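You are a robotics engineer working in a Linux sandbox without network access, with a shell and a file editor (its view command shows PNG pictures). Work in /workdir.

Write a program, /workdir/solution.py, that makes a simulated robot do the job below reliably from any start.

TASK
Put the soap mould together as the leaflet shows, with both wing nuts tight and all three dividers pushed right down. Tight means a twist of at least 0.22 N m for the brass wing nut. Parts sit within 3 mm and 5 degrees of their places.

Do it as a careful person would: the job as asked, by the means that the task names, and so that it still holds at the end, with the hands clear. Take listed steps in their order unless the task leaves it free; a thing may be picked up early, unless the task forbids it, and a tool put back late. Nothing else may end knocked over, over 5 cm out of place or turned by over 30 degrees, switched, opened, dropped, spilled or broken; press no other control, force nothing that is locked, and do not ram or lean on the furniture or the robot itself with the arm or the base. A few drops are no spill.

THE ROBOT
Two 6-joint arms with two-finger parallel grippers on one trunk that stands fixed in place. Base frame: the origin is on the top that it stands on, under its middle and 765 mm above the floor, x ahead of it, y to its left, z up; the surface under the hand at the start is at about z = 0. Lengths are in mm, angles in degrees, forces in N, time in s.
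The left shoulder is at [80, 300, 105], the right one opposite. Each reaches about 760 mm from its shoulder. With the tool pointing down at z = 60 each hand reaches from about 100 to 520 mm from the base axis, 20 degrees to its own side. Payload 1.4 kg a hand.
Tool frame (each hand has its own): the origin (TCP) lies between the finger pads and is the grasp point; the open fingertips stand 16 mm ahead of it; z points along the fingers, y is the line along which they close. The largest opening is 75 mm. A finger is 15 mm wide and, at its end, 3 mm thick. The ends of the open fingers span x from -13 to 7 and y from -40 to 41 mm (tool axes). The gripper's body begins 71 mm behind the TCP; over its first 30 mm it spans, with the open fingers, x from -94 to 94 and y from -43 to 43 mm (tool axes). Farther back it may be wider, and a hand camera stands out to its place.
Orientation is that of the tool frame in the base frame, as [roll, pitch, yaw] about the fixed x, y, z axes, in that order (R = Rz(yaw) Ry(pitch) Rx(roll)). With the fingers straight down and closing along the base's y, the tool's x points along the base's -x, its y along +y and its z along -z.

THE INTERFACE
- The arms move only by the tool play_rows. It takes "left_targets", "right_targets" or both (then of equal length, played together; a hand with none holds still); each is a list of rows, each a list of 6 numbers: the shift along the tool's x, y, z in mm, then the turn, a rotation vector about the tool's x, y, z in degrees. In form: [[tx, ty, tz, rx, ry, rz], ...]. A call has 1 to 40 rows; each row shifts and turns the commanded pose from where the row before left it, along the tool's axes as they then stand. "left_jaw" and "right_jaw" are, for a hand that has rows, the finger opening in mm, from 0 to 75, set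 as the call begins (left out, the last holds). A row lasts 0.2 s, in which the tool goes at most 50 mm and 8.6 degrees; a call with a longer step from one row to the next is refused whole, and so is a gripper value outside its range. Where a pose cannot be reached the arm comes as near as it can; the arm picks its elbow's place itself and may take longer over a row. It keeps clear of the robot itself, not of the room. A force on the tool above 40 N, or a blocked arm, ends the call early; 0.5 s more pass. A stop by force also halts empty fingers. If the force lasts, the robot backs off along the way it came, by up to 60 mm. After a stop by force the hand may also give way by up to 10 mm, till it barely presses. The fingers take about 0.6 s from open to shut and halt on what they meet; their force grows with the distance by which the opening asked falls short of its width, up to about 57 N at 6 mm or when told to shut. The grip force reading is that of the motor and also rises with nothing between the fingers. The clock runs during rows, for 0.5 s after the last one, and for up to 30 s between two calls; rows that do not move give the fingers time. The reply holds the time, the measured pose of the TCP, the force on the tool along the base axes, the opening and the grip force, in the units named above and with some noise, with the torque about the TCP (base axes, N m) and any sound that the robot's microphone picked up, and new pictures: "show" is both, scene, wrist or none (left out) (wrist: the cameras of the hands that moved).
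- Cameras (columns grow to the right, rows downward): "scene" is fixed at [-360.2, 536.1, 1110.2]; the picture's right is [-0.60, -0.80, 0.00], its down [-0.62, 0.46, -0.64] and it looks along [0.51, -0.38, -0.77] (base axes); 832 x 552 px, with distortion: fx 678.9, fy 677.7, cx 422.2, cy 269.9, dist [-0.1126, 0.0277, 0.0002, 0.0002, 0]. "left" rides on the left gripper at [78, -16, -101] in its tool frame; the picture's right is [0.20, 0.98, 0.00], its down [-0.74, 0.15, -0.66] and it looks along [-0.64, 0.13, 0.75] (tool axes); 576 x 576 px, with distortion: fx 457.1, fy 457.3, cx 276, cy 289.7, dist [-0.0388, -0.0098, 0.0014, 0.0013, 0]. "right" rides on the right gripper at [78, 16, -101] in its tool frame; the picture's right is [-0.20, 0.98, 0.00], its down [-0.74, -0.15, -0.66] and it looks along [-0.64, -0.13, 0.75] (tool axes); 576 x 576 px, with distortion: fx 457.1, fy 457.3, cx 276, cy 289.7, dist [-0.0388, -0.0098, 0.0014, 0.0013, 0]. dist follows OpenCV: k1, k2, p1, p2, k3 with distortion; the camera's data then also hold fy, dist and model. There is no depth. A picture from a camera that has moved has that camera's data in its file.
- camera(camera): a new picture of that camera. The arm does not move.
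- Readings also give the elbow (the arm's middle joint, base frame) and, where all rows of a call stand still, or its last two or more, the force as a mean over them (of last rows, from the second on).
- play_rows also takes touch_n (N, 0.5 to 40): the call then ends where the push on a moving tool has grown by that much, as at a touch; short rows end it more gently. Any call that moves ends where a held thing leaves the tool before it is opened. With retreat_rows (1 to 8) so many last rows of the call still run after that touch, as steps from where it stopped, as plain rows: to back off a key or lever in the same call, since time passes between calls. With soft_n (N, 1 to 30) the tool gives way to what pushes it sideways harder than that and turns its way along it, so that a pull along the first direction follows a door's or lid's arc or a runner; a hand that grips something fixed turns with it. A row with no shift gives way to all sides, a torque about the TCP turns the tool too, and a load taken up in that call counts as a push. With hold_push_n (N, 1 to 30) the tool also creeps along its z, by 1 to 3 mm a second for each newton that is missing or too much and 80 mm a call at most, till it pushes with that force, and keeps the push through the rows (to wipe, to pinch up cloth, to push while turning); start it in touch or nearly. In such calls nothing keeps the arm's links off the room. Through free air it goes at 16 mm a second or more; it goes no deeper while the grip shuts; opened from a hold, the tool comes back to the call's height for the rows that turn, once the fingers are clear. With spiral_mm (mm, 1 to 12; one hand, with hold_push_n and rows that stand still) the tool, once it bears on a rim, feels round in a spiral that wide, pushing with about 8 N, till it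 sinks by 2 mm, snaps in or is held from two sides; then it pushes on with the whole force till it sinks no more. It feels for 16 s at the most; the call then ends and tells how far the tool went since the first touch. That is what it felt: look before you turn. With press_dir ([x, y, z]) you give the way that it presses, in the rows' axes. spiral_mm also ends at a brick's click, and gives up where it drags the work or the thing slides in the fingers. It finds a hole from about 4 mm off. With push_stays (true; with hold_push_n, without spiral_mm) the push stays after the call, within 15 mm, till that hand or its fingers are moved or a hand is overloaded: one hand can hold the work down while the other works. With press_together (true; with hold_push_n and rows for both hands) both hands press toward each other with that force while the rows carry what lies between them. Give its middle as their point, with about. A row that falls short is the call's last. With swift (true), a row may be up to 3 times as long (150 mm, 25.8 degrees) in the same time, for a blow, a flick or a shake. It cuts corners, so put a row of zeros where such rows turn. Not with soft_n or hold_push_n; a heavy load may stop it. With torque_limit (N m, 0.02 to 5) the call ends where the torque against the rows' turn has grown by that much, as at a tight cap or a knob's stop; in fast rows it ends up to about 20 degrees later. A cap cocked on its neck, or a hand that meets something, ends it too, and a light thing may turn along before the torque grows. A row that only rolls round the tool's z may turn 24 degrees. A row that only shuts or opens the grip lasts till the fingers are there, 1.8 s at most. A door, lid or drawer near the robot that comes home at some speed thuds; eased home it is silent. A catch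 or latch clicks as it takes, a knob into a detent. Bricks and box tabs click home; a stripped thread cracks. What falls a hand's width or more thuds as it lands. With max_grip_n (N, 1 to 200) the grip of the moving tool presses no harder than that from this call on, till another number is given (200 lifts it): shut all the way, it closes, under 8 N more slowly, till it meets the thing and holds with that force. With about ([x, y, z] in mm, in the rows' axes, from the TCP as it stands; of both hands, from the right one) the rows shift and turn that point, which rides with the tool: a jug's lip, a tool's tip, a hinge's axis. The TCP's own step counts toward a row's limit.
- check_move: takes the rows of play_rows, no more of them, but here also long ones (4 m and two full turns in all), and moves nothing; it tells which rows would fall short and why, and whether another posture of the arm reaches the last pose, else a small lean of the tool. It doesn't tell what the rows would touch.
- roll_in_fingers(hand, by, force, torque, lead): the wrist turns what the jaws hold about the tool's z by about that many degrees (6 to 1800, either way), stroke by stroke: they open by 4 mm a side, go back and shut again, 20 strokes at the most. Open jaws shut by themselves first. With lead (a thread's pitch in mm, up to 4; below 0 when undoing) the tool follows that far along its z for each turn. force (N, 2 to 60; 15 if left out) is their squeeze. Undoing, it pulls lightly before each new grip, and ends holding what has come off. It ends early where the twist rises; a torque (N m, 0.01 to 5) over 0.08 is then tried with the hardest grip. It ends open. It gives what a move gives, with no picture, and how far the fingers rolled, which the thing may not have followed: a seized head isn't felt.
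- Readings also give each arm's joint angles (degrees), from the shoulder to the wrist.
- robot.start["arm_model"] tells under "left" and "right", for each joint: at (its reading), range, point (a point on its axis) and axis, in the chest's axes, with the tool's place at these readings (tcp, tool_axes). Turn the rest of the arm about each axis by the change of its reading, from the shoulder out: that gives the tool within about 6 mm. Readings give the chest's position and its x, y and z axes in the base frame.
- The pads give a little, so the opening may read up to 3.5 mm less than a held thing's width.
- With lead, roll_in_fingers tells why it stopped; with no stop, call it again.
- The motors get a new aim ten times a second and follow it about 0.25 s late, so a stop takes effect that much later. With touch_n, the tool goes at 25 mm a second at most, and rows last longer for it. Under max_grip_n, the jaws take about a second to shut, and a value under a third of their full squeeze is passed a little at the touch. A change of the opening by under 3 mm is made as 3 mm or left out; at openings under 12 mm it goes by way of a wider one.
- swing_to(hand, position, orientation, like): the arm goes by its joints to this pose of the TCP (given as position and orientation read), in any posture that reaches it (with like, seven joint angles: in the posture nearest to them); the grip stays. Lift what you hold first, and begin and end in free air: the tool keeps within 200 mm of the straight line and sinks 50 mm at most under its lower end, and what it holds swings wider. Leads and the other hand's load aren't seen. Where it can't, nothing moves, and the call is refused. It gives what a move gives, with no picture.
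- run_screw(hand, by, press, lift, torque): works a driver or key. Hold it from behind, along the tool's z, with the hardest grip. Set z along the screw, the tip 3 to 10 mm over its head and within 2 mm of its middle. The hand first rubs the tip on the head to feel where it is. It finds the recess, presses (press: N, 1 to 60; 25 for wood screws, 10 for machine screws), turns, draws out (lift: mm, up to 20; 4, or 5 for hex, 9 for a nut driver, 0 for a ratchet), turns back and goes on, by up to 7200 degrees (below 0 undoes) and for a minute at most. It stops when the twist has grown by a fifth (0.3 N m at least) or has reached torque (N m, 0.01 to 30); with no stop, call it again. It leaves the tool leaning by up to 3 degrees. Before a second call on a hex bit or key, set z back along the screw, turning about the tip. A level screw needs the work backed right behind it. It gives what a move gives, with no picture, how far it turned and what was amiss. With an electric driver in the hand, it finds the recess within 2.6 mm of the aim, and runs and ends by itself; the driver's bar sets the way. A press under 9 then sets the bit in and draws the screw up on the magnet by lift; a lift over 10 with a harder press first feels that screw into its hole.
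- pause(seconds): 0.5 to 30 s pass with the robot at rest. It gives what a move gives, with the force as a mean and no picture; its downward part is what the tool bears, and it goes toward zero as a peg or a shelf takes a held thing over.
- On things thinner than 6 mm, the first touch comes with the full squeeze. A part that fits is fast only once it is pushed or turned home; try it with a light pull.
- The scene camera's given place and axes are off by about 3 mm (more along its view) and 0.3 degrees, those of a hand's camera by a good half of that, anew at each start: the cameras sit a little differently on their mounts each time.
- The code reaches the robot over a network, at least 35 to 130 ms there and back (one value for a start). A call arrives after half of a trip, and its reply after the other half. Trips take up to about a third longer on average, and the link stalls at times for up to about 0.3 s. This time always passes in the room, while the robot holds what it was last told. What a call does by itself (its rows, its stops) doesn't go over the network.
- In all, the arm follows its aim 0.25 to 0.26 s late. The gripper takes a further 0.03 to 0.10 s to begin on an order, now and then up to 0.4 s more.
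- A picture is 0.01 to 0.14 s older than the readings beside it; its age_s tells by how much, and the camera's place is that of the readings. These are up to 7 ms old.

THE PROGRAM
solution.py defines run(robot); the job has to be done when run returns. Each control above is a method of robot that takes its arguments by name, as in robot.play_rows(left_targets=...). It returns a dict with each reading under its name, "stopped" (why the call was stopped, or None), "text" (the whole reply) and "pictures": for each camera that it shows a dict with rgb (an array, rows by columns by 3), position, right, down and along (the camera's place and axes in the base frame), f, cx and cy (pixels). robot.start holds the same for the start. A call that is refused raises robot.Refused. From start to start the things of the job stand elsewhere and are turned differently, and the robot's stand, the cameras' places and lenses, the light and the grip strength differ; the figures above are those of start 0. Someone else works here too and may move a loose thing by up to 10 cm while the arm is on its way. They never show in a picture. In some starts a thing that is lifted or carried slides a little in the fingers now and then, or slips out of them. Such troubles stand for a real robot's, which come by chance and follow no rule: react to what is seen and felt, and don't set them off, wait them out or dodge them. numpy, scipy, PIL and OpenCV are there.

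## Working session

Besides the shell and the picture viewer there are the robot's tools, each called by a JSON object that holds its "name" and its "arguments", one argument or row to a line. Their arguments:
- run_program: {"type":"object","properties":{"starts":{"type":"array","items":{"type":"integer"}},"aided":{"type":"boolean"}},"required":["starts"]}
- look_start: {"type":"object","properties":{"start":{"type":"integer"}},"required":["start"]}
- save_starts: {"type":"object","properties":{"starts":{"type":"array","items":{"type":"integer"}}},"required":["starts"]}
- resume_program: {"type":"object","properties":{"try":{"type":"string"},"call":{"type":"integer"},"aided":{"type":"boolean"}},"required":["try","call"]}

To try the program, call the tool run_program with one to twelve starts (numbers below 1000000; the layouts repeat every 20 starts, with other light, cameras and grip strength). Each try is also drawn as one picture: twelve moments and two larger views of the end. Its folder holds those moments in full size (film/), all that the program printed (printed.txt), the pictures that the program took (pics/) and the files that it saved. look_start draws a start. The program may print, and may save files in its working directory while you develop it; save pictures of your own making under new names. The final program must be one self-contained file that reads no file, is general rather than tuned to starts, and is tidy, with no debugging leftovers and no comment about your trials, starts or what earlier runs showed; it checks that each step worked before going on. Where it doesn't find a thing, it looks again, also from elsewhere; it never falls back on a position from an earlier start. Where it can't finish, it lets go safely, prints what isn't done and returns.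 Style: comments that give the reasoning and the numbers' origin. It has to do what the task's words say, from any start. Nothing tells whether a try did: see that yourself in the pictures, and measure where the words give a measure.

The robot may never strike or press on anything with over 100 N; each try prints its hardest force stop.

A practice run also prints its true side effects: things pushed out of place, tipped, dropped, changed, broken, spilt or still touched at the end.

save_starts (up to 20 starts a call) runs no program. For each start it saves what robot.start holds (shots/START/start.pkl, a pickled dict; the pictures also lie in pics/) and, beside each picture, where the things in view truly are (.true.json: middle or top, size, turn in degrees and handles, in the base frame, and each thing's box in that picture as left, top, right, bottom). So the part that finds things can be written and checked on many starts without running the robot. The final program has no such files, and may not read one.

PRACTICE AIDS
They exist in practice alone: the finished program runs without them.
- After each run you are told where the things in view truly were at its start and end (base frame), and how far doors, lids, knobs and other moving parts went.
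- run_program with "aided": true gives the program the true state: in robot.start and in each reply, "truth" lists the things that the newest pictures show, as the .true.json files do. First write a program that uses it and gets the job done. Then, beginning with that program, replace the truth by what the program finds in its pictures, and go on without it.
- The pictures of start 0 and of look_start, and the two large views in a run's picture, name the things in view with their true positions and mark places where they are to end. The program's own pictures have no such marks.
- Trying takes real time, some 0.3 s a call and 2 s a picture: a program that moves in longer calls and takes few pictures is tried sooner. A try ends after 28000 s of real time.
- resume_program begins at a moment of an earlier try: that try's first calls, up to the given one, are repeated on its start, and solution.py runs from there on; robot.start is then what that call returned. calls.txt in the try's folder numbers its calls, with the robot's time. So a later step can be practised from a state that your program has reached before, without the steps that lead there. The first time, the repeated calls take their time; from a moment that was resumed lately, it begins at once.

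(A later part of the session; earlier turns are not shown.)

{"name": "run_program", "arguments": {
  "starts": [1,2,3,4],
  "aided": true
}}

```text
start 1: the program ran to its end; ended at 23 s after 25 calls; force stops 0; side effects: none; picture: runs/016_start1/film.png
truly, at the start (base frame, mm): soap mould base middle [318.0, 54.0, 46.0], turned -90.0 degrees; soap mould side middle [357.0, 398.0, 38.0], turned -1.0 degrees; soap mould end middle [387.0, -165.0, 36.0], turned -90.0 degrees; short soap divider middle [286.0, -305.0, 42.0], turned 0.0 degrees; soap mould side middle [356.0, 328.0, 38.0], turned -1.0 degrees; soap mould end middle [387.0, -235.0, 36.0], turned -90.0 degrees; short soap divider middle [411.0, -305.0, 42.0], turned 0.0 degrees; long soap divider middle [356.0, 258.0, 42.0], turned -1.0 degrees; brass wing nut middle [226.0, -175.0, 17.0], turned -88.0 degrees; brass wing nut middle [218.0, -264.0, 17.0], turned 167.0 degrees; left soap mould parts board middle [356.0, 328.0, 12.0], turned -91.0 degrees; right soap mould parts board middle [347.0, -227.0, 12.0], turned -90.0 degrees; soap mould leaflet middle [593.0, 45.0, 133.0], turned -90.0 degrees; nativity scene ground middle [345.0, 378.0, -209.0], turned 0.0 degrees
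truly, at the end (base frame, mm): soap mould base middle [318.0, 54.0, 46.0], turned -90.0 degrees; soap mould side middle [357.0, 398.0, 38.0], turned -1.0 degrees; soap mould end middle [387.0, -165.0, 36.0], turned -90.0 degrees; short soap divider middle [286.0, -305.0, 42.0], turned 0.0 degrees; soap mould side middle [356.0, 328.0, 38.0], turned -1.0 degrees; soap mould end middle [387.0, -235.0, 36.0], turned -90.0 degrees; short soap divider middle [411.0, -305.0, 42.0], turned 0.0 degrees; long soap divider middle [356.0, 258.0, 42.0], turned -1.0 degrees; brass wing nut middle [226.0, -175.0, 17.0], turned -88.0 degrees; brass wing nut middle [218.0, -264.0, 17.0], turned 167.0 degrees; left soap mould parts board middle [356.0, 328.0, 12.0], turned -91.0 degrees; right soap mould parts board middle [347.0, -227.0, 12.0], turned -90.0 degrees; nativity scene ground middle [345.0, 378.0, -209.0], turned 0.0 degrees; soap mould leaflet middle [593.0, 45.0, 133.0], turned -90.0 degrees
Traceback (most recent call last):
  File "solution.py", line 2057, in run
    else: job.run()
          ~~~~~~~^^
  File "solution.py", line 1971, in run
    self.survey()
    ~~~~~~~~~~~^^
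  File "solution.py", line 1769, in survey
    self.inspect_nut(nut)
    ~~~~~~~~~~~~~~~~^^^^^
  File "solution.py", line 1790, in inspect_nut
    raise Trouble("a nut is lost")
<run_path>.Trouble: a nut is lost

start 2: the program ran to its end; ended at 25 s after 25 calls; force stops 0; side effects: none; picture: runs/016_start2/film.png
truly, at the start (base frame, mm): soap mould base middle [308.0, 56.0, 46.0], turned -90.0 degrees; soap mould side middle [336.0, 406.0, 38.0], turned 0.0 degrees; soap mould end middle [373.0, -152.0, 36.0], turned -87.0 degrees; short soap divider middle [282.0, -297.0, 42.0], turned 3.0 degrees; soap mould side middle [336.0, 336.0, 38.0], turned 0.0 degrees; soap mould end middle [378.0, -222.0, 36.0], turned -87.0 degrees; short soap divider middle [407.0, -290.0, 42.0], turned 3.0 degrees; long soap divider middle [337.0, 266.0, 42.0], turned 0.0 degrees; brass wing nut middle [238.0, -157.0, 20.0], turned -87.0 degrees; brass wing nut middle [212.0, -254.0, 17.0], turned -36.0 degrees; left soap mould parts board middle [336.0, 336.0, 12.0], turned -90.0 degrees; right soap mould parts board middle [337.0, -216.0, 12.0], turned -87.0 degrees; soap mould leaflet middle [578.0, 57.0, 133.0], turned -89.0 degrees
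truly, at the end (base frame, mm): soap mould base middle [308.0, 56.0, 46.0], turned -90.0 degrees; soap mould side middle [336.0, 406.0, 38.0], turned 0.0 degrees; soap mould end middle [373.0, -152.0, 36.0], turned -87.0 degrees; short soap divider middle [282.0, -297.0, 42.0], turned 3.0 degrees; soap mould side middle [336.0, 336.0, 38.0], turned 0.0 degrees; soap mould end middle [378.0, -222.0, 36.0], turned -87.0 degrees; short soap divider middle [407.0, -290.0, 42.0], turned 3.0 degrees; long soap divider middle [337.0, 266.0, 42.0], turned 0.0 degrees; brass wing nut middle [238.0, -157.0, 20.0], turned -87.0 degrees; brass wing nut middle [212.0, -254.0, 17.0], turned -36.0 degrees; right soap mould parts board middle [337.0, -216.0, 12.0], turned -87.0 degrees; left soap mould parts board middle [336.0, 336.0, 12.0], turned -90.0 degrees; soap mould leaflet middle [578.0, 57.0, 133.0], turned -89.0 degrees
Traceback (most recent call last):
  File "solution.py", line 2057, in run
    else: job.run()
          ~~~~~~~^^
  File "solution.py", line 1971, in run
    self.survey()
    ~~~~~~~~~~~^^
  File "solution.py", line 1769, in survey
    self.inspect_nut(nut)
    ~~~~~~~~~~~~~~~~^^^^^
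  File "solution.py", line 1790, in inspect_nut
    raise Trouble("a nut is lost")
<run_path>.Trouble: a nut is lost

start 3: the program ran to its end; ended at 27 s after 25 calls; force stops 0; side effects: none; picture: runs/016_start3/film.png
truly, at the start (base frame, mm): soap mould base middle [266.0, 25.0, 46.0], turned -90.0 degrees; soap mould side middle [302.0, 372.0, 38.0], turned 1.0 degrees; soap mould end middle [335.0, -170.0, 36.0], turned -85.0 degrees; short soap divider middle [224.0, -333.0, 42.0], turned 0.0 degrees; soap mould side middle [304.0, 302.0, 38.0], turned 1.0 degrees; soap mould end middle [324.0, -264.0, 36.0], turned -90.0 degrees; short soap divider middle [349.0, -334.0, 42.0], turned 0.0 degrees; long soap divider middle [305.0, 232.0, 42.0], turned 1.0 degrees; brass wing nut middle [178.0, -157.0, 17.0], turned 118.0 degrees; brass wing nut middle [209.0, -283.0, 17.0], turned -95.0 degrees; left soap mould parts board middle [303.0, 302.0, 12.0], turned -89.0 degrees; right soap mould parts board middle [285.0, -255.0, 12.0], turned -90.0 degrees; soap mould leaflet middle [549.0, 27.0, 133.0], turned -88.0 degrees
truly, at the end (base frame, mm): soap mould base middle [266.0, 25.0, 46.0], turned -90.0 degrees; soap mould side middle [302.0, 372.0, 38.0], turned 1.0 degrees; soap mould end middle [335.0, -170.0, 36.0], turned -85.0 degrees; short soap divider middle [224.0, -333.0, 42.0], turned 0.0 degrees; soap mould side middle [304.0, 302.0, 38.0], turned 1.0 degrees; soap mould end middle [324.0, -264.0, 36.0], turned -90.0 degrees; short soap divider middle [349.0, -334.0, 42.0], turned 0.0 degrees; long soap divider middle [305.0, 232.0, 42.0], turned 1.0 degrees; brass wing nut middle [178.0, -157.0, 17.0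], turned 118.0 degrees; brass wing nut middle [209.0, -283.0, 17.0], turned -95.0 degrees; left soap mould parts board middle [303.0, 302.0, 12.0], turned -89.0 degrees; right soap mould parts board middle [285.0, -255.0, 12.0], turned -90.0 degrees; soap mould leaflet middle [549.0, 27.0, 133.0], turned -88.0 degrees
Traceback (most recent call last):
  File "solution.py", line 2057, in run
    else: job.run()
          ~~~~~~~^^
  File "solution.py", line 1971, in run
    self.survey()
    ~~~~~~~~~~~^^
  File "solution.py", line 1769, in survey
    self.inspect_nut(nut)
    ~~~~~~~~~~~~~~~~^^^^^
  File "solution.py", line 1790, in inspect_nut
    raise Trouble("a nut is lost")
<run_path>.Trouble: a nut is lost

start 4: the program ran to its end; ended at 30 s after 28 calls; force stops 0; side effects: none; picture: runs/016_start4/film.png
truly, at the start (base frame, mm): soap mould base middle [307.0, 28.0, 46.0], turned -94.0 degrees; soap mould side middle [364.0, 375.0, 38.0], turned -4.0 degrees; soap mould end middle [359.0, -195.0, 36.0], turned -94.0 degrees; short soap divider middle [249.0, -327.0, 42.0], turned -4.0 degrees; soap mould side middle [358.0, 305.0, 38.0], turned -4.0 degrees; soap mould end middle [354.0, -265.0, 36.0], turned -94.0 degrees; short soap divider middle [373.0, -336.0, 42.0], turned -4.0 degrees; long soap divider middle [353.0, 235.0, 42.0], turned -4.0 degrees; brass wing nut middle [211.0, -150.0, 17.0], turned -59.0 degrees; brass wing nut middle [197.0, -288.0, 17.0], turned -171.0 degrees; left soap mould parts board middle [358.0, 305.0, 12.0], turned -94.0 degrees; right soap mould parts board middle [315.0, -253.0, 12.0], turned -94.0 degrees; soap mould leaflet middle [576.0, 7.0, 133.0], turned -93.0 degrees
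truly, at the end (base frame, mm): soap mould base middle [307.0, 28.0, 46.0], turned -94.0 degrees; soap mould side middle [364.0, 375.0, 38.0], turned -4.0 degrees; soap mould end middle [359.0, -195.0, 36.0], turned -94.0 degrees; short soap divider middle [249.0, -327.0, 42.0], turned -4.0 degrees; soap mould side middle [358.0, 305.0, 38.0], turned -4.0 degrees; soap mould end middle [354.0, -265.0, 36.0], turned -94.0 degrees; short soap divider middle [373.0, -336.0, 42.0], turned -4.0 degrees; long soap divider middle [353.0, 235.0, 42.0], turned -4.0 degrees; brass wing nut middle [211.0, -150.0, 17.0], turned -59.0 degrees; brass wing nut middle [197.0, -288.0, 17.0], turned -171.0 degrees; left soap mould parts board middle [358.0, 305.0, 12.0], turned -94.0 degrees; right soap mould parts board middle [315.0, -253.0, 12.0], turned -94.0 degrees; soap mould leaflet middle [576.0, 7.0, 133.0], turned -93.0 degrees
Traceback (most recent call last):
  File "solution.py", line 2057, in run
    else: job.run()
          ~~~~~~~^^
  File "solution.py", line 1971, in run
    self.survey()
    ~~~~~~~~~~~^^
  File "solution.py", line 1769, in survey
    self.inspect_nut(nut)
    ~~~~~~~~~~~~~~~~^^^^^
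  File "solution.py", line 1785, in inspect_nut
    arm.look_from(q)
    ~~~~~~~~~~~~~^^^
  File "solution.py", line 1350, in look_from
    self.travel(q, 75)
    ~~~~~~~~~~~^^^^^^^
  File "solution.py", line 1290, in travel
    raise Trouble(f"the {self.name} arm finds no free way")
<run_path>.Trouble: the left arm finds no free way
```

```bash
cd /workdir; head -24 /tmp/top.txt | cut -c1-90; for d in runs/016_*; do echo == $d; grep -E "TROUBLE|MOVED|KEY|STOPPED|END|Error|seated" $d/log.txt | cut -c1-150; done
```

```text
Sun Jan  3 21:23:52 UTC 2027
  PID USER      PR  NI    VIRT    RES    SHR S  %CPU  %MEM     TIME+ COMMAND
    1 root      10 -10   65592  13500   9992 S   5.0   0.3   0:06.15 process_a+
    2 root      20   0       0      0      0 S   0.0   0.0   0:00.00 kthreadd
    3 root      20   0       0      0      0 S   0.0   0.0   0:00.00 pool_work+
    4 root       0 -20       0      0      0 I   0.0   0.0   0:00.00 kworker/R+
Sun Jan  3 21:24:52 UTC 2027
  PID USER      PR  NI    VIRT    RES    SHR S  %CPU  %MEM     TIME+ COMMAND
    1 root      10 -10   64700  12704   9992 S   0.0   0.3   0:06.26 process_a+
    2 root      20   0       0      0      0 S   0.0   0.0   0:00.00 kthreadd
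    3 root      20   0       0      0      0 S   0.0   0.0   0:00.00 pool_work+
    4 root       0 -20       0      0      0 I   0.0   0.0   0:00.00 kworker/R+
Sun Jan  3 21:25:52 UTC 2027
  PID USER      PR  NI    VIRT    RES    SHR S  %CPU  %MEM     TIME+ COMMAND
 1632 agent     20   0  585616 209084  54988 R  98.8   5.1   0:09.49 python3.13
    1 root      10 -10   70216  16976   9992 S   0.0   0.4   0:06.63 process_a+
    2 root      20   0       0      0      0 S   0.0   0.0   0:00.00 kthreadd
    3 root      20   0       0      0      0 S   0.0   0.0   0:00.00 pool_work+
== runs/016_start1
25 23s END real 52s
== runs/016_start2
25 25s END real 57s
== runs/016_start3
25 27s END real 58s
== runs/016_start4
28 30s END real 64s
```

```bash
cd /workdir && ls runs | tail -20 && wc -l src/*.py && cat src/80_job.py
```

```text
002_start0
003_start11
003_start2
004_start22
005_start0
006_start0
007_start0
008_start0
009_start0
010_start0
011_start0
012_start0
013_start0
014_start0
015_start0
016_start1
016_start2
016_start3
016_start4
    2 src/00_head.py
   98 src/10_geometry.py
   62 src/20_kinematics.py
  216 src/30_shapes.py
  408 src/40_vision.py
  244 src/50_world.py
  325 src/60_arm.py
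  218 src/70_grasps.py
  406 src/80_job.py
 1979 total

# ----------------------------------------------------------------------------
# The job
# ----------------------------------------------------------------------------

class Descent:
    """Lowers a held part onto a pose, which `target` tells anew after each picture.

    Friction leaves the soft joints a few millimetres off their aim, by much the same
    each time that they go the same way; so the aim is offset by what the readings show.
    """

    def __init__(self, arm, target):
        self.arm, self.part, self.target = arm, arm.load, target
        self.offset = np.zeros(6)

    def tool(self, height, offset=(0,) * 6):
        return self.target() @ shift(z=height) @ to_pose(offset) @ inverse(self.part.relative())

    def error(self):
        return to_vector(inverse(self.target()) @ self.part.pose())

    def height(self):
        return self.error()[2]

    def move(self, height, step=3.0):
        stopped = self.arm.play(self.arm.steps(self.tool(height, self.offset), step))
        dev("   move", height, self.error(), self.arm.limb.force, self.offset)  # dev
        if stopped:
            raise Trouble(f"the {self.arm.name} arm was stopped: {stopped}")

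    def learn(self, gain):
        limit = np.array([4, 4, 0, 1, 1, 1])
        self.offset = np.clip(self.offset - gain * self.error(), -limit, limit)

    def near(self, height):
        """Comes down to just over a height, in steps from which it learns."""
        for above, gain in ((7.0, 0.8), (3.5, 0.6), (0.5, 0.5)):
            if self.height() > height + above + 2.5:
                self.move(height + above, 5 if above > 5 else 2)
                self.learn(gain)


class Screwing:
    """Screws down a nut that sits on its stud: half a turn by the wing tips, let go, swing back, and so on."""

    TWIST = 0.33        # N m: half as much again as asked, for the readings scatter by 0.04
    OPEN = 66.0         # the fingers pass the wings by 10 mm

    def __init__(self, arms, world, nut):
        self.world, self.nut = world, nut
        self.arm = min(arms, key=lambda arm: norm(foot(arm.side)[:3, 3] - nut.middle()))
        self.stud = shift(np.copysign(STUD_X, nut.relative()[0, 3]), 0, WALL_TOP)
        self.rise = 0.0     # what the arm needs on top of a height to come to it
        self.yaws = self.choose_arc()

    def state(self):
        """The nut's turn, and its height over the lug."""
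        T = inverse(self.stud) @ self.nut.relative()
        return yaw_of(T), np.clip(T[2, 3], 0, NUT_BITES)

    def tool(self, yaw, height):
        return self.world.base.pose() @ self.stud @ shift(z=height) @ turn(Z, yaw) @ self.grasp

    def reached(self, yaw):
        """The turn (near that one) and the height at which the hand is."""
        T = inverse(self.tool(yaw, 0) @ inverse(self.grasp)) @ self.arm.pose() @ inverse(self.grasp)
        return yaw + yaw_of(T), T[2, 3]

    def choose_arc(self):
        """Picks the hand's lean, and 195 degrees of turn, that leave the joints and the robot's body most room."""
        arm, yaws, best = self.arm, np.arange(0, 560, 5.0), (-np.inf,)
        for lean in (0, -7, 7, -14, 14, -21, 21):
            # With the wing tips 10 mm ahead of the TCP, the fingertips stay 6 mm or more over the lug.
            self.grasp = shift(z=WING_TIP[1]) @ turn(X, lean) @ turn(Z, 90) @ pinch(-1, 10)
            q = arm.limb.solve(self.tool(yaws, NUT_BITES))
            room = np.minimum(joint_margin(q), np.nan_to_num(arm.own_gap(q, self.OPEN)) / 4) - 20 * arm.shuns(q)
            room = np.lib.stride_tricks.sliding_window_view(room, 40).min(1)
            first = np.argmax(room)
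            best = max(best, (min(room[first], 12) - abs(lean) / 7, self.grasp, yaws[first:first + 40]), key=lambda b: b[0])
        dev("arc", best[0], tilt_of(best[1] @ DOWN), best[2][0])  # dev
        self.grasp = best[1]
        return best[2]

    def arc(self, start, end, height, rate):
        yaws = np.linspace(start, end, int(abs(end - start) / rate) + 2)[1:]
        return list(self.arm.as_read(self.tool(yaws, height + self.rise)))

    def come_down(self):
        """Lowers the open hand round the nut, at the turn where the arm reaches highest."""
        arm = self.arm
        q = arm.limb.solve(self.tool(self.yaws, LIFT))
        best = np.argmax(np.minimum(joint_margin(q), np.nan_to_num(arm.own_gap(q)) / 4).clip(max=10) + self.yaws / 200)
        arm.travel(q[best], self.OPEN)
        arm.snap([self.nut])
        arm.go(self.tool(self.yaws[best], self.state()[1]), step=6)
        return self.yaws[best]

    def swing(self, yaw, height):
        """Opens the hand and turns it round the nut; the still rows give the fingers time."""
        self.arm.play([self.arm.aim] * 4 + self.arc(self.here, yaw, height, 15), self.OPEN, swift=True)
        self.here = yaw

    def regrip(self, look):
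        arm, (yaw, height) = self.arm, self.state()
        self.swing(self.yaws[0] + 12 + (yaw - self.yaws[0] - 12) % 180, height)
        self.rise += 0.6 * (height - self.reached(self.here)[1])
        if look:
            self.world.base.loosen(sigmas(1, 0, 0, 0.3))
            arm.snap([self.nut])
        arm.set_jaw(0)
        if abs(arm.limb.opening + 1 - 2 * WING_TIP[0]) > 2.5:
            raise Trouble("the fingers miss the nut's wings")

    def stroke(self, degrees, **options):
        """Turns the nut on, and returns whether the twist stopped that, and the twist that is read then."""
        arm, (_, height), end = self.arm, self.state(), max(self.here - degrees, self.yaws[0])
        # Aiming 2 mm low presses with about 4 N: the thread catches, and the mould stays down.
        stopped = arm.play(self.arc(self.here, end, height - 2, 8.2) + self.arc(end, end, height - 2, 1) * 2, **options)
        yaw = self.reached((self.here + end) / 2)[0]
        height -= PITCH * (self.here - yaw) / 360
        dev("  stroke", self.here - yaw, self.reached(yaw)[1], height, arm.limb.opening, arm.limb.force, arm.limb.torque[2])  # dev
        self.nut.place(self.world.base, self.stud @ shift(z=height) @ turn(Z, yaw), sigmas(0.4, 0.5, 0.5, 2))
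        self.here = yaw if stopped else end
        return stopped, arm.limb.torque[2]

    def run(self):
        entry = self.here = self.come_down()
        idle, twists = [], []
        # 12 half turns bring it down, and the thread may take two more to catch.
        for number in range(22):
            self.regrip(look=number % 3 == 2)
            if not twists:
                stopped, reading = self.stroke(200, torque_limit=self.TWIST)
                if stopped or (idle and reading > np.median(idle) + 0.15):
                    twists.append(self.TWIST / 2)
                else:
                    idle.append(reading)
            # Once seated, the twist grows by about 0.004 N m a degree. The last turn is made in steps,
            # and measured against the readings while it ran freely, which are the joints' friction.
            while twists and self.here > self.yaws[0] + 1 and np.mean(twists[-3:]) < self.TWIST:
                reading = self.stroke(np.clip((self.TWIST - twists[-1]) / 0.008, 3, 40))[1]
                twists.append(reading - (np.median(idle) if idle else 0.1))
            if twists and np.mean(twists[-3:]) >= self.TWIST:
                break
        else:
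            raise Trouble("the nut doesn't get tight")
        self.swing(entry, 2)
        self.arm.go(self.tool(entry, LIFT), step=8)
        self.arm.snap([self.nut])
        dev("tight", np.mean(twists[-3:]), self.state())  # dev


class Job:
    # Where the boards, the base and the leaflet are looked for first: x, y, and the usual turn.
    AREAS = {"right board": ((200, 440), (-380, -80), 0), "left board": ((200, 480), (180, 480), 0),
             "base": ((200, 380), (-100, 220), 90), "leaflet": ((470, 680), (-120, 240), 90)}

    def __init__(self, robot):
        self.robot, self.world = robot, World(robot.start)
        self.left, self.right = self.arms = [Arm(robot, self.world, name) for name in ("left", "right")]
        self.left.other, self.right.other = self.right, self.left

    def find(self, view, body):
        xs, ys, yaw = self.AREAS[body.kind]
        x, y = grid(np.arange(*xs, 7.0), np.arange(*ys, 7.0))
        verdict = self.world.locate(view, body, turn(Z, yaw + np.arange(-20, 21, 4.0)), np.c_[x, y, 0 * x],
                                    sigmas(6, 0.3, 0.05, 2.5), tries=5)
        for b in self.world.bodies:
            b.known |= b.rides_on(body)
        dev("find", body.kind, to_vector(body.pose()), verdict)  # dev
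        return verdict

    def overview(self):
        return self.robot.camera(camera="scene")["pictures"]["scene"]

    def survey(self):
        world, pictures = self.world, self.robot.start["pictures"]
        view = world.view("scene", pictures["scene"])
        for body in (world.right_board, world.left_board, world.base, world.leaflet):
            self.find(view, body)
        world.see(view)
        for arm in self.arms:
            world.see(world.view(arm.name, pictures[arm.name]))
        for arm in self.arms:
            arm.park()
            arm.snap()
        picture = self.overview()
        world.see(world.view("scene", picture))
        for nut in world.of("nut"):
            world.find_nut("scene", picture, nut)
        for arm, board in ((self.left, world.left_board), (self.right, world.right_board)):
            self.inspect(arm, world.base, 300)
            self.inspect(arm, board, 260)
        for nut in world.of("nut"):
            self.inspect_nut(nut)

    def inspect(self, arm, body, distance=220.0, unlike=()):
        q = arm.viewpoint(body.middle(), [body], distance, unlike)
        if q is None:
            raise Trouble(f"no view of the {body.kind}")
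        return arm.look_from(q, [body])[body]

    def inspect_nut(self, nut):
        """Takes close looks at where a nut should be, until it is found."""
        place, ways = nut.middle(), []
        for arm in sorted(self.arms, key=lambda a: -a.side * place[1]) * 2:
            q = arm.viewpoint(place, [nut], 170, ways)
            if q is None:
                continue
            nut.known = False
            arm.look_from(q)
            ways.append(arm.line_of_sight(place))
            if self.world.find_nut(arm.name, arm.picture, nut, place):
                self.world.see(self.world.view(arm.name, arm.picture), [nut])
                return
        raise Trouble("a nut is lost")

    def take(self, part, carry):
        arm, world, lift = carry.arm, self.world, lift_of(self.world, part)
        grasp = lambda: part.pose() @ carry.grasp
        arm.require(arm.limb.solve(grasp()))
        arm.travel(arm.limb.solve(shift(z=LIFT) @ grasp()), min(carry.width + TAKE_GAP, 75))
        if part.kind == "nut":
            part.loosen((0.5, 2, 2, 15, 4, 3), part.relative() @ shift(z=11))
        shown, share = arm.snap([part])[part]
        if share < world.FITS:
            raise Trouble(f"the {part.kind} isn't where it was")
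        arm.go(shift(z=12) @ grasp(), step=8)
        arm.snap([part])
        arm.go(grasp(), 1.5, step=4)
        off = to_vector(inverse(grasp()) @ arm.pose())
        arm.set_jaw(0)
        dev("gripped", off, arm.limb.opening)  # dev
        if abs(arm.limb.opening + 1.2 - carry.width) > 2.4 + carry.slack:
            raise Trouble(f"the grip on the {part.kind} is {arm.limb.opening} mm wide")
        # The pads centre the part, and square it up if it has flat faces.
        flat = part.kind != "nut"
        off *= (1, 0, 1, 0, 1, 0) if flat else (1, 0, 1, 1, 1, 1)
        if part.parent:
            part.parent.loosen(sigmas(0.7, 0, 0, 0.3))
        part.place(arm.limb.tool, inverse(carry.grasp @ to_pose(off)), np.zeros(6))
        part.loosen((1.2, 0.4, 1.2, 0.8, 1.2, 0.8) if flat else (1.5, 0.4, 1.5, 4, 10, 4), shift())
        arm.load = part
        arm.go(shift(z=lift) @ arm.pose(), step=8)
        arm.snap([part])

    def observe(self, arm, target, keep_off):
        other, part = arm.other, arm.load
        q = other.viewpoint(target, [part, self.world.base], 200 if part.kind == "nut" else 240, [arm.line_of_sight(target)], keep_off)
        if q is not None:
            other.look_from(q, [part])
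        return q is not None

    def hover(self, arm, seat):
        """Brings the part over its seat, with the other hand watching if it can. Returns the arms that see it."""
        part = arm.load
        descent = Descent(arm, lambda: self.world.base.pose() @ seat)
        entry = ENTRY[part.kind]
        arm.require(arm.limb.solve(descent.tool(0)))
        arm.travel(arm.limb.solve(descent.tool(entry + HOVER)))
        part.loosen((3, 0.1, 3, 0.2, 4, 0.2), shift())
        arm.snap([part])
        watched = self.observe(arm, descent.target()[:3, 3] + (0, 0, entry), [arm.limb.solve(descent.tool(0))])
        dev("hover", descent.error(), "in hand", to_vector(part.relative()))  # dev
        return descent, [arm, arm.other][:1 + watched]

    def look(self, eyes, part):
        for arm in eyes:
            arm.snap([part])

    def insert(self, arm, seat):
        part, world = arm.load, self.world
        descent, eyes = self.hover(arm, seat)
        checkpoint(self, "hover", arm=arm, seat=seat)  # dev
        gates, pecks = list(GATES[part.kind]), 0
        while True:
            if gates:
                descent.near(gates[0])
            goal = max(gates.pop(0) - 8 if gates else descent.height() - 14, -6)
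            descent.move(goal)
            height = descent.height()
            if height > 1.0 and height < goal + 5:
                continue
            if height < 3.5:
                world.base.loosen(sigmas(0.5, 0, 0, 0.2))
                part.loosen((0.7, 0.3, 0.7, 0.5, 1, 0.5), shift())
                self.look(eyes[::-1], part)
                dev("down?", descent.error())  # dev
                if self.proud(part, descent.error()) < 2.5:
                    break
            pecks += 1
            if pecks > 12:
                raise Trouble(f"the {part.kind} doesn't go in")
            gates.insert(0, max(height, 4))
            descent.learn(0.4)
            if pecks > 2:
                descent.offset[:2] += arm.random.normal(0, 0.5, 2)
            descent.move(gates[0] + 9)
            if pecks % 3 == 0:
                world.base.loosen(sigmas(1, 0, 0, 0.3))
                part.loosen((0.7, 0.3, 0.7, 0.5, 1, 0.5), shift())
                self.look(eyes, part)
        if part.kind in ("long", "short"):
            descent.move(-10)
        self.release(arm, world.base)
        self.look(eyes, part)
        dev("seated", descent.error(), pecks)  # dev

    @staticmethod
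    def proud(part, error):
        """How far the higher end of a part stands above its seat."""
        return error[2] + abs(error[4]) * RAD * part.shape.corners[:, 0].max()

    def release(self, arm, support):
        part = arm.load
        arm.play(arm.steps(shift(z=-1) @ arm.pose(), 3))
        part.place(support, inverse(support.pose()) @ part.pose() if support else part.pose(), sigmas(1.5, 1.5, 1.5, 1))
        arm.load = None
        arm.set_jaw(min(arm.limb.opening + 1 + LEAVE_GAP, 75))
        arm.go(shift(z=LIFT) @ arm.pose(), step=8)

    def set_down(self, arm, place):
        part = arm.load
        floor = apply(place, part.shape.corners)[:, 2].min()
        tool = lambda height: shift(z=height) @ place @ inverse(part.relative())
        height = lambda: apply(part.pose(), part.shape.corners)[:, 2].min() - floor
        arm.require(arm.limb.solve(tool(0)))
        arm.travel(arm.limb.solve(tool(LIFT - 10)))
        part.loosen((3, 0.1, 3, 0.2, 4, 0.2), shift())
        arm.snap([part])
        arm.go(tool(6), step=6)
        for _ in range(6):
            before = height()
            arm.play(arm.steps(tool(before - 4), 2))
            dev("lower", height(), arm.limb.force)  # dev
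            if height() > before - 1.5 or height() < -1:
                break
        self.release(arm, None)
        if part.kind == "nut":
            self.inspect_nut(part)
        else:
            arm.snap([part])
        dev("  set down", to_vector(inverse(place) @ part.pose()), tilt_of(part.pose()))  # dev

    def fit(self, kind, number):
        """Makes one carry toward filling a seat."""
        world, seats = self.world, seats_of(kind)
        parts = [part for part in world.of(kind) if not part.done]
        arm = next((arm for arm in self.arms if arm.load), None)
        options = []
        for part in [arm.load] if arm else parts:
            # A short divider can't be put down, but it can wait for the other hand in the other seat.
            for n in {number, 0} if kind == "short" and part.parent is not world.base else {number}:
                plan = Plan(self.arms, world, part, seats[n])
                carry = plan.from_hand(arm) if arm else plan.from_rest()
                options.append((carry.cost + Plan.HOP * (n != number), n, plan, carry))
        cost, n, plan, carry = min(options, key=lambda option: option[0])
        part = plan.part
        dev("carry", kind, carry.arm.name, cost, carry.seat is not None, to_vector(carry.grasp), to_vector(carry.place))  # dev
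        if np.isfinite(cost) and not arm:
            self.take(part, carry)
            carry = plan.from_hand(carry.arm)
            dev("held", carry.cost, carry.seat is not None, to_vector(carry.grasp), to_vector(carry.place))  # dev
        if not np.isfinite(carry.cost):
            raise Trouble(f"no way to bring the {kind} to its place")
        if carry.seat is None:
            return self.set_down(carry.arm, carry.place)
        self.insert(carry.arm, carry.seat)
        if kind == "nut":
            Screwing(self.arms, world, part).run()
        part.done = n == number

    def back_off(self):
        for arm in self.arms:
            if not arm.load:
                arm.set_jaw(min(arm.limb.opening + LEAVE_GAP, 75))
            if arm.crowding(arm.limb.joints.q, arm.terrain(), arm.limb.opening, alone=True):
                arm.go(shift(z=LIFT) @ arm.pose(), step=8)

    def assemble(self):
        for kind in ("side", "end", "nut", "long", "short"):
            for count, number in enumerate([1, 0] if kind == "short" else range(len(seats_of(kind)))):
                troubles = 0
                while sum(part.done for part in self.world.of(kind)) <= count:
                    try:
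                        self.fit(kind, number)
                    except Trouble as trouble:
                        dev("TROUBLE", trouble)  # dev
                        troubles += 1
                        if troubles > 2:
                            raise
                        self.back_off()
                    checkpoint(self, kind)  # dev

    def run(self):
        if not self.world.base.known:
            self.survey()
            checkpoint(self, "survey")  # dev
        self.assemble()
        for arm in self.arms:
            arm.park()


def run(robot):
    Job(robot).run()
```

```bash
cd /workdir && cat src/50_world.py
```

```text
class Limb:
    """Where an arm and its camera truly are, as far as the estimate knows."""

    def __init__(self, estimate, name, start):
        self.estimate, self.name, self.side = estimate, name, 1 if name == "left" else -1
        self.joints = Joints(estimate, self.side)
        self.hand = Frame(estimate, self.joints, sigma=sigmas(0.7, 0.7, 1.0, 1.0))
        self.tool = Frame(estimate, self.hand, sigma=self.UNEXPLAINED)
        self.note(start)
        picture = start["pictures"][name]
        self.lens = Lens(picture)
        self.camera = Frame(estimate, self.tool, inverse(self.read) @ camera_pose(picture), sigmas(1.7, 1.7, 0.25, 0.25))
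        self.q_seen = self.joints.q

    # What the joints' terms leave unexplained; it changes smoothly with the posture.
    UNEXPLAINED = sigmas(0.8, 0.8, 0.25, 0.25)

    def note(self, reply):
        """Takes in the readings of a reply."""
        self.read = shift(*reply[self.name + "_position"])
        self.read[:3, :3] = Rotation.from_euler("xyz", reply[self.name + "_orientation"], degrees=True).as_matrix()
        q = solve_joints(self.side, self.read)
        self.joints.q = q if np.isfinite(q).all() else np.delete(reply[self.name + "_joint angles"], 2)
        self.opening = reply[self.name + "_opening"]
        self.force = np.array(reply.get(self.name + "_mean force", reply[self.name + "_force"]))
        self.torque = np.array(reply[self.name + "_wrist_torque"])

    def age(self):
        """Lets go of the unexplained part, the more the farther the joints went since the last picture."""
        keep = 0.98 * np.exp(-0.5 * (norm(self.joints.q - self.q_seen) / 40) ** 2)
        self.estimate.forget(self.tool.slots, keep)
        self.tool.loosen(self.UNEXPLAINED * np.sqrt(1 - keep ** 2))
        self.q_seen = self.joints.q

    def frames(self, q):
        """The true frames of the links, and last the tool's, at these readings."""
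        stand = self.joints.parent.pose()
        frames = [stand @ F for F in chain(self.side, self.joints.true(np.asarray(q)))]
        return frames[:-1] + [frames[-1] @ self.hand.relative() @ self.tool.relative()]

    def solve(self, T):
        """The joint readings at which the tool truly is at T."""
        wanted = inverse(self.joints.parent.pose()) @ T @ inverse(self.hand.relative() @ self.tool.relative())
        q = true = solve_joints(self.side, wanted)
        for _ in range(3):
            q = true - (self.joints.true(q) - q)
        return q


def robot_outline(limb, other, camera, tool=None, opening=None):
    """The pieces and balls of both arms, in the axes of a camera (limb's own, or the scene's)."""
    back = inverse(camera)
    pieces, balls = [apply(back, p) for p in MAST], []
    for arm in (limb, other):
        mine = arm is limb and tool is not None
        T = back @ (tool if mine else arm.tool.pose())
        pieces += [apply(T, p) for p in hand_pieces(opening if mine else arm.opening)]
        if not mine:
            pieces += [apply(T, p) for p in camera_pieces(arm.side)]
            centres, radii = arm_balls(arm.frames(arm.joints.q))
            balls += zip(apply(back, centres), radii)
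    return pieces, balls


class World:
    """The robot and the things of the job, kept up to date from pictures."""

    ENOUGH = 8.0        # weight of edges in view, about three long ones, below which a body isn't judged
    FITS = 0.38         # share of matching edges: between a right fit's and a wrong one's

    def __init__(self, start):
        self.estimate = e = Estimate()
        self.limbs = {name: Limb(e, name, start) for name in ("left", "right")}
        # The brief's 3 mm and 0.3 degrees.
        self.overview = Frame(e, None, camera_pose(start["pictures"]["scene"]), sigmas(3, 4, 0.3, 0.3))
        self.bodies = [Body(e, kind) for kind in ("base", "left board", "right board", "leaflet", "side", "side",
                                                  "end", "end", "long", "short", "short", "nut", "nut")]
        self.base, self.left_board, self.right_board, self.leaflet = self.bodies[:4]
        for board, racks in ((self.left_board, LEFT_RACKS), (self.right_board, RIGHT_RACKS)):
            for kind, places in racks.items():
                for part, (x, y) in zip(self.of(kind), places):
                    part.place(board, shift(x, y, BOARD_TOP), (3, 0.3, 0.1, 0.7, 0.1, 0.3))
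        self.find_mounts(start)

    def find_mounts(self, start):
        """The hand cameras sit a little differently each time; the fingers' outlines tell how."""
        fingers = Body(self.estimate, "nut")
        for name, limb in self.limbs.items():
            fingers.shape = Shape(hand_pieces(limb.opening)[:10], step=1.5)
            fingers.place(limb.tool, shift(), sigmas(0.2, 0.2, 0.05, 0.05))
            view = View(start["pictures"][name], limb.camera)
            view.block([])
            fit = Fit(self.estimate, view, [fingers], [fingers])
            fit.search([fingers])
            fit.polish()
            fit.commit()

    def of(self, kind):
        return [b for b in self.bodies if b.kind == kind]

    def known(self):
        return [b for b in self.bodies if b.known]

    def view(self, name, picture, scale=1.0):
        limb = self.limbs.get(name)
        view = View(picture, limb.camera if limb else self.overview, scale)
        if limb:
            other = self.limbs["right" if name == "left" else "left"]
            view.block(*robot_outline(limb, other, view.camera.pose(), limb.tool.pose(), limb.opening))
        else:
            view.block(*robot_outline(*self.limbs.values(), view.camera.pose()))
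        return view

    def see(self, view, watch=()):
        """Corrects the estimate by a picture, and returns the verdict on each body.

        The watched bodies are searched for one by one. A body that doesn't fit has no say.
        """
        for limb in self.limbs.values():
            limb.age()
        for body in self.known():
            body.loosen(sigmas(0.1, 0.05, 0.015, 0.03))     # so that no fit is ever final
        bodies = [b for b in self.known() if b is not self.leaflet or view.camera is self.overview]
        for healing in (False, True):
            fit = Fit(self.estimate, view, bodies, self.known())
            fit.search(bodies)
            fit.search(bodies, 600)
            for body in watch:
                fit.search([b for b in bodies if b.rides_on(body)], 1200)
            fit.polish()
            verdict = fit.verdict()
            # What stands free and fits badly in plain view may have been nudged: doubt it, and fit again.
            nudged = [b for b, (shown, share) in verdict.items()
                      if b.parent is None and shown > 4 * self.ENOUGH and share < self.FITS + 0.1]
            if healing or not nudged or view.camera is self.overview:
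                break
            fit.undo()
            for body in nudged:
                body.loosen(sigmas(4, 0.3, 0.1, 1.5))
            watch = list(watch) + nudged
        # A glimpse of a vaguely known body matches too easily to be believed.
        fit.bodies = [b for b, (shown, share) in verdict.items()
                      if share >= self.FITS and shown > (3 if b.doubt() < 2 or b in watch else 4 * self.ENOUGH)]
        if sum(verdict[b][0] for b in fit.bodies) < self.ENOUGH:
            fit.undo()
            return {b: (shown, min(share, CHANCE)) for b, (shown, share) in verdict.items()}
        fit.move(0)
        fit.polish((SHARP,) * 3)
        fit.commit()
        return verdict

    def locate(self, view, body, turns, places, sigma, tries=8):
        """Looks for a body, with what rides on it, at all these turns and places, and puts it at the best.

        turns is a stack of poses, which are shifted to the places (n x 3). Returns the
        weight of edges in view, the share that matches, and the match of the colours.
        """
        group = [b for b in self.bodies if b.rides_on(body) and (b.known or not body.known or b is body)]
        screens = self.known() + [b for b in group if not b.known]
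        camera, middle = view.camera.pose(), places.mean(0)
        moves = ((places - middle) @ camera[:3, :3]).astype(np.float32)[:, None]
        # First a rough score for every guess: the outline and the colours, moved about as they are.
        scores = []
        for T in turns:
            body.place(None, shift(*middle) @ T, np.zeros(6))
            c = Contour(view, camera, group, group, anywhere=True)
            i = np.arange(len(c.points))[::len(c.points) // 110 + 1]
            points = c.points[i].astype(np.float32) + moves
            pixels = view.project(points)
            found = view.shows(pixels, points[..., 2]) * (agreement(*view.match(pixels, c.bins[i]), 2.0) - CHANCE)
            skin, colours = (a[::len(a) // 110 + 1] for a in skin_in_sight(camera, group, group))
            scores.append(found @ c.weights[i] / max(c.weights[i].sum(), 1e-9)
                          + 0.7 * view.colour_match(skin.astype(np.float32) + moves, colours).mean(1))
        order = np.argsort(-np.ravel(scores))[:3000]
        poses = shift(*places[order % len(places)].T) @ turns[order // len(places)]
        # Then a full fit from each of the best distinct guesses.
        results = []
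        while len(poses) and len(results) < tries:
            body.place(None, poses[0], sigma)
            own = np.zeros_like(self.estimate.spread)
            own[body.slots, body.slots] = self.estimate.spread[body.slots, body.slots]
            fit = Fit(self.estimate, view, group, screens, own)
            fit.search(group, 300)
            fit.polish()
            shown, share = np.transpose(list(fit.verdict().values()))
            match = view.colour_match(*skin_in_sight(camera, group, screens))
            colour = match.sum() / max(np.count_nonzero(match), 1)
            results.append((fit.score() + 0.7 * shown.sum() * colour, body.pose(),
                            (shown.sum(), shown @ share / max(shown.sum(), 1e-9), colour)))
            corners = body.shape.corners[::5]
            poses = poses[norm(apply(poses, corners) - apply(poses[0], corners), axis=-1).max(1) > 2 * sigma[0]]
        _, T, verdict = max(results, key=lambda r: r[0])
        body.place(None, T, sigma)
        return verdict

    def spots(self, view, colour, height):
        """Middles of the patches of a colour that no known body explains, taken to lie at that height."""
        camera = view.camera.pose()
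        mask = ((view.classes()[COLOURS.index(colour)] > 0) & np.isinf(view.blocked)).astype(np.uint8)
        for body in self.known():
            if COLOURS.index(colour) in body.shape.colours:
                points = apply(inverse(camera) @ body.pose(), body.shape.corners)
                if points[:, 2].min() > 20:
                    outline = cv2.convexHull(view.project(points).astype(np.int32))
                    cv2.fillConvexPoly(mask, outline, 0)
                    cv2.polylines(mask, [outline], True, 0, 7)
        # Glints split a patch, so pieces within about 10 mm are joined.
        pixel = (camera[2, 3] - height) / view.focal[0] * 1.2
        size = int(10 / pixel) | 1
        count, labels = cv2.connectedComponents(cv2.dilate(mask, np.ones((size, size), np.uint8)))
        found = []
        for k in range(1, count):
            v, u = np.nonzero(mask * (labels == k))
            ray = camera[:3, :3] @ np.r_[((u.mean(), v.mean()) - view.centre) / view.focal, 1]
            depth = (height - camera[2, 3]) / min(ray[2], -1e-3)
            found.append((len(u) * (depth / view.focal[0]) ** 2, camera[:3, 3] + depth * ray))
        # A nut shows 200 to 700 mm^2, of which glints and shade may take most.
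        return [place for area, place in sorted(found, key=lambda f: -f[0])
                if 40 < area < 1600 and -50 < place[0] < 560 and abs(place[1]) < 620]

    def find_nut(self, name, picture, nut, near=None):
        """Looks for a nut near a place, and at the brass patches of a picture. It may stand, lie, or lean on a rim."""
        nut.known, before = False, nut.pose()
        view = self.view(name, picture, 1.0 if name == "scene" else 0.6)
        spots = self.spots(view, "brass", 15.0)
        if near is not None:
            spots.sort(key=lambda s: norm(s - near))
            spots = spots[:2] + [near] * bool(not spots or norm(spots[0] - near) > 12)
        yaws, tilts = grid(np.arange(0, 360, 15.0), (0, 65, 90, NUT_LYING, 180))
        turns = turn(Z, yaws) @ turn(X, tilts) @ shift(*-nut.shape.middle)
        turns = shift(z=-apply(turns, nut.shape.corners)[..., 2].min(1)) @ turns
        terrain = Terrain(self.known())
        for spot in spots[:3]:
            x, y = grid(*[np.arange(-15, 15.1, 2.5)] * 2)
            places = np.c_[spot[0] + x, spot[1] + y, 0 * x]
            places[:, 2] = np.median(terrain.under(places))
            shown, share, colour = self.locate(view, nut, turns, places, sigmas(3, 3, 9, 9), tries=12)
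            dev("  nut?", spot, nut.middle(), tilt_of(nut.pose()), (shown, share, colour))  # dev
            if shown > self.ENOUGH and share > self.FITS + 0.07 and colour > -0.2:
                nut.known = True
                return True
        nut.place(None, before, sigmas(5, 3, 9, 9))
        return False
```

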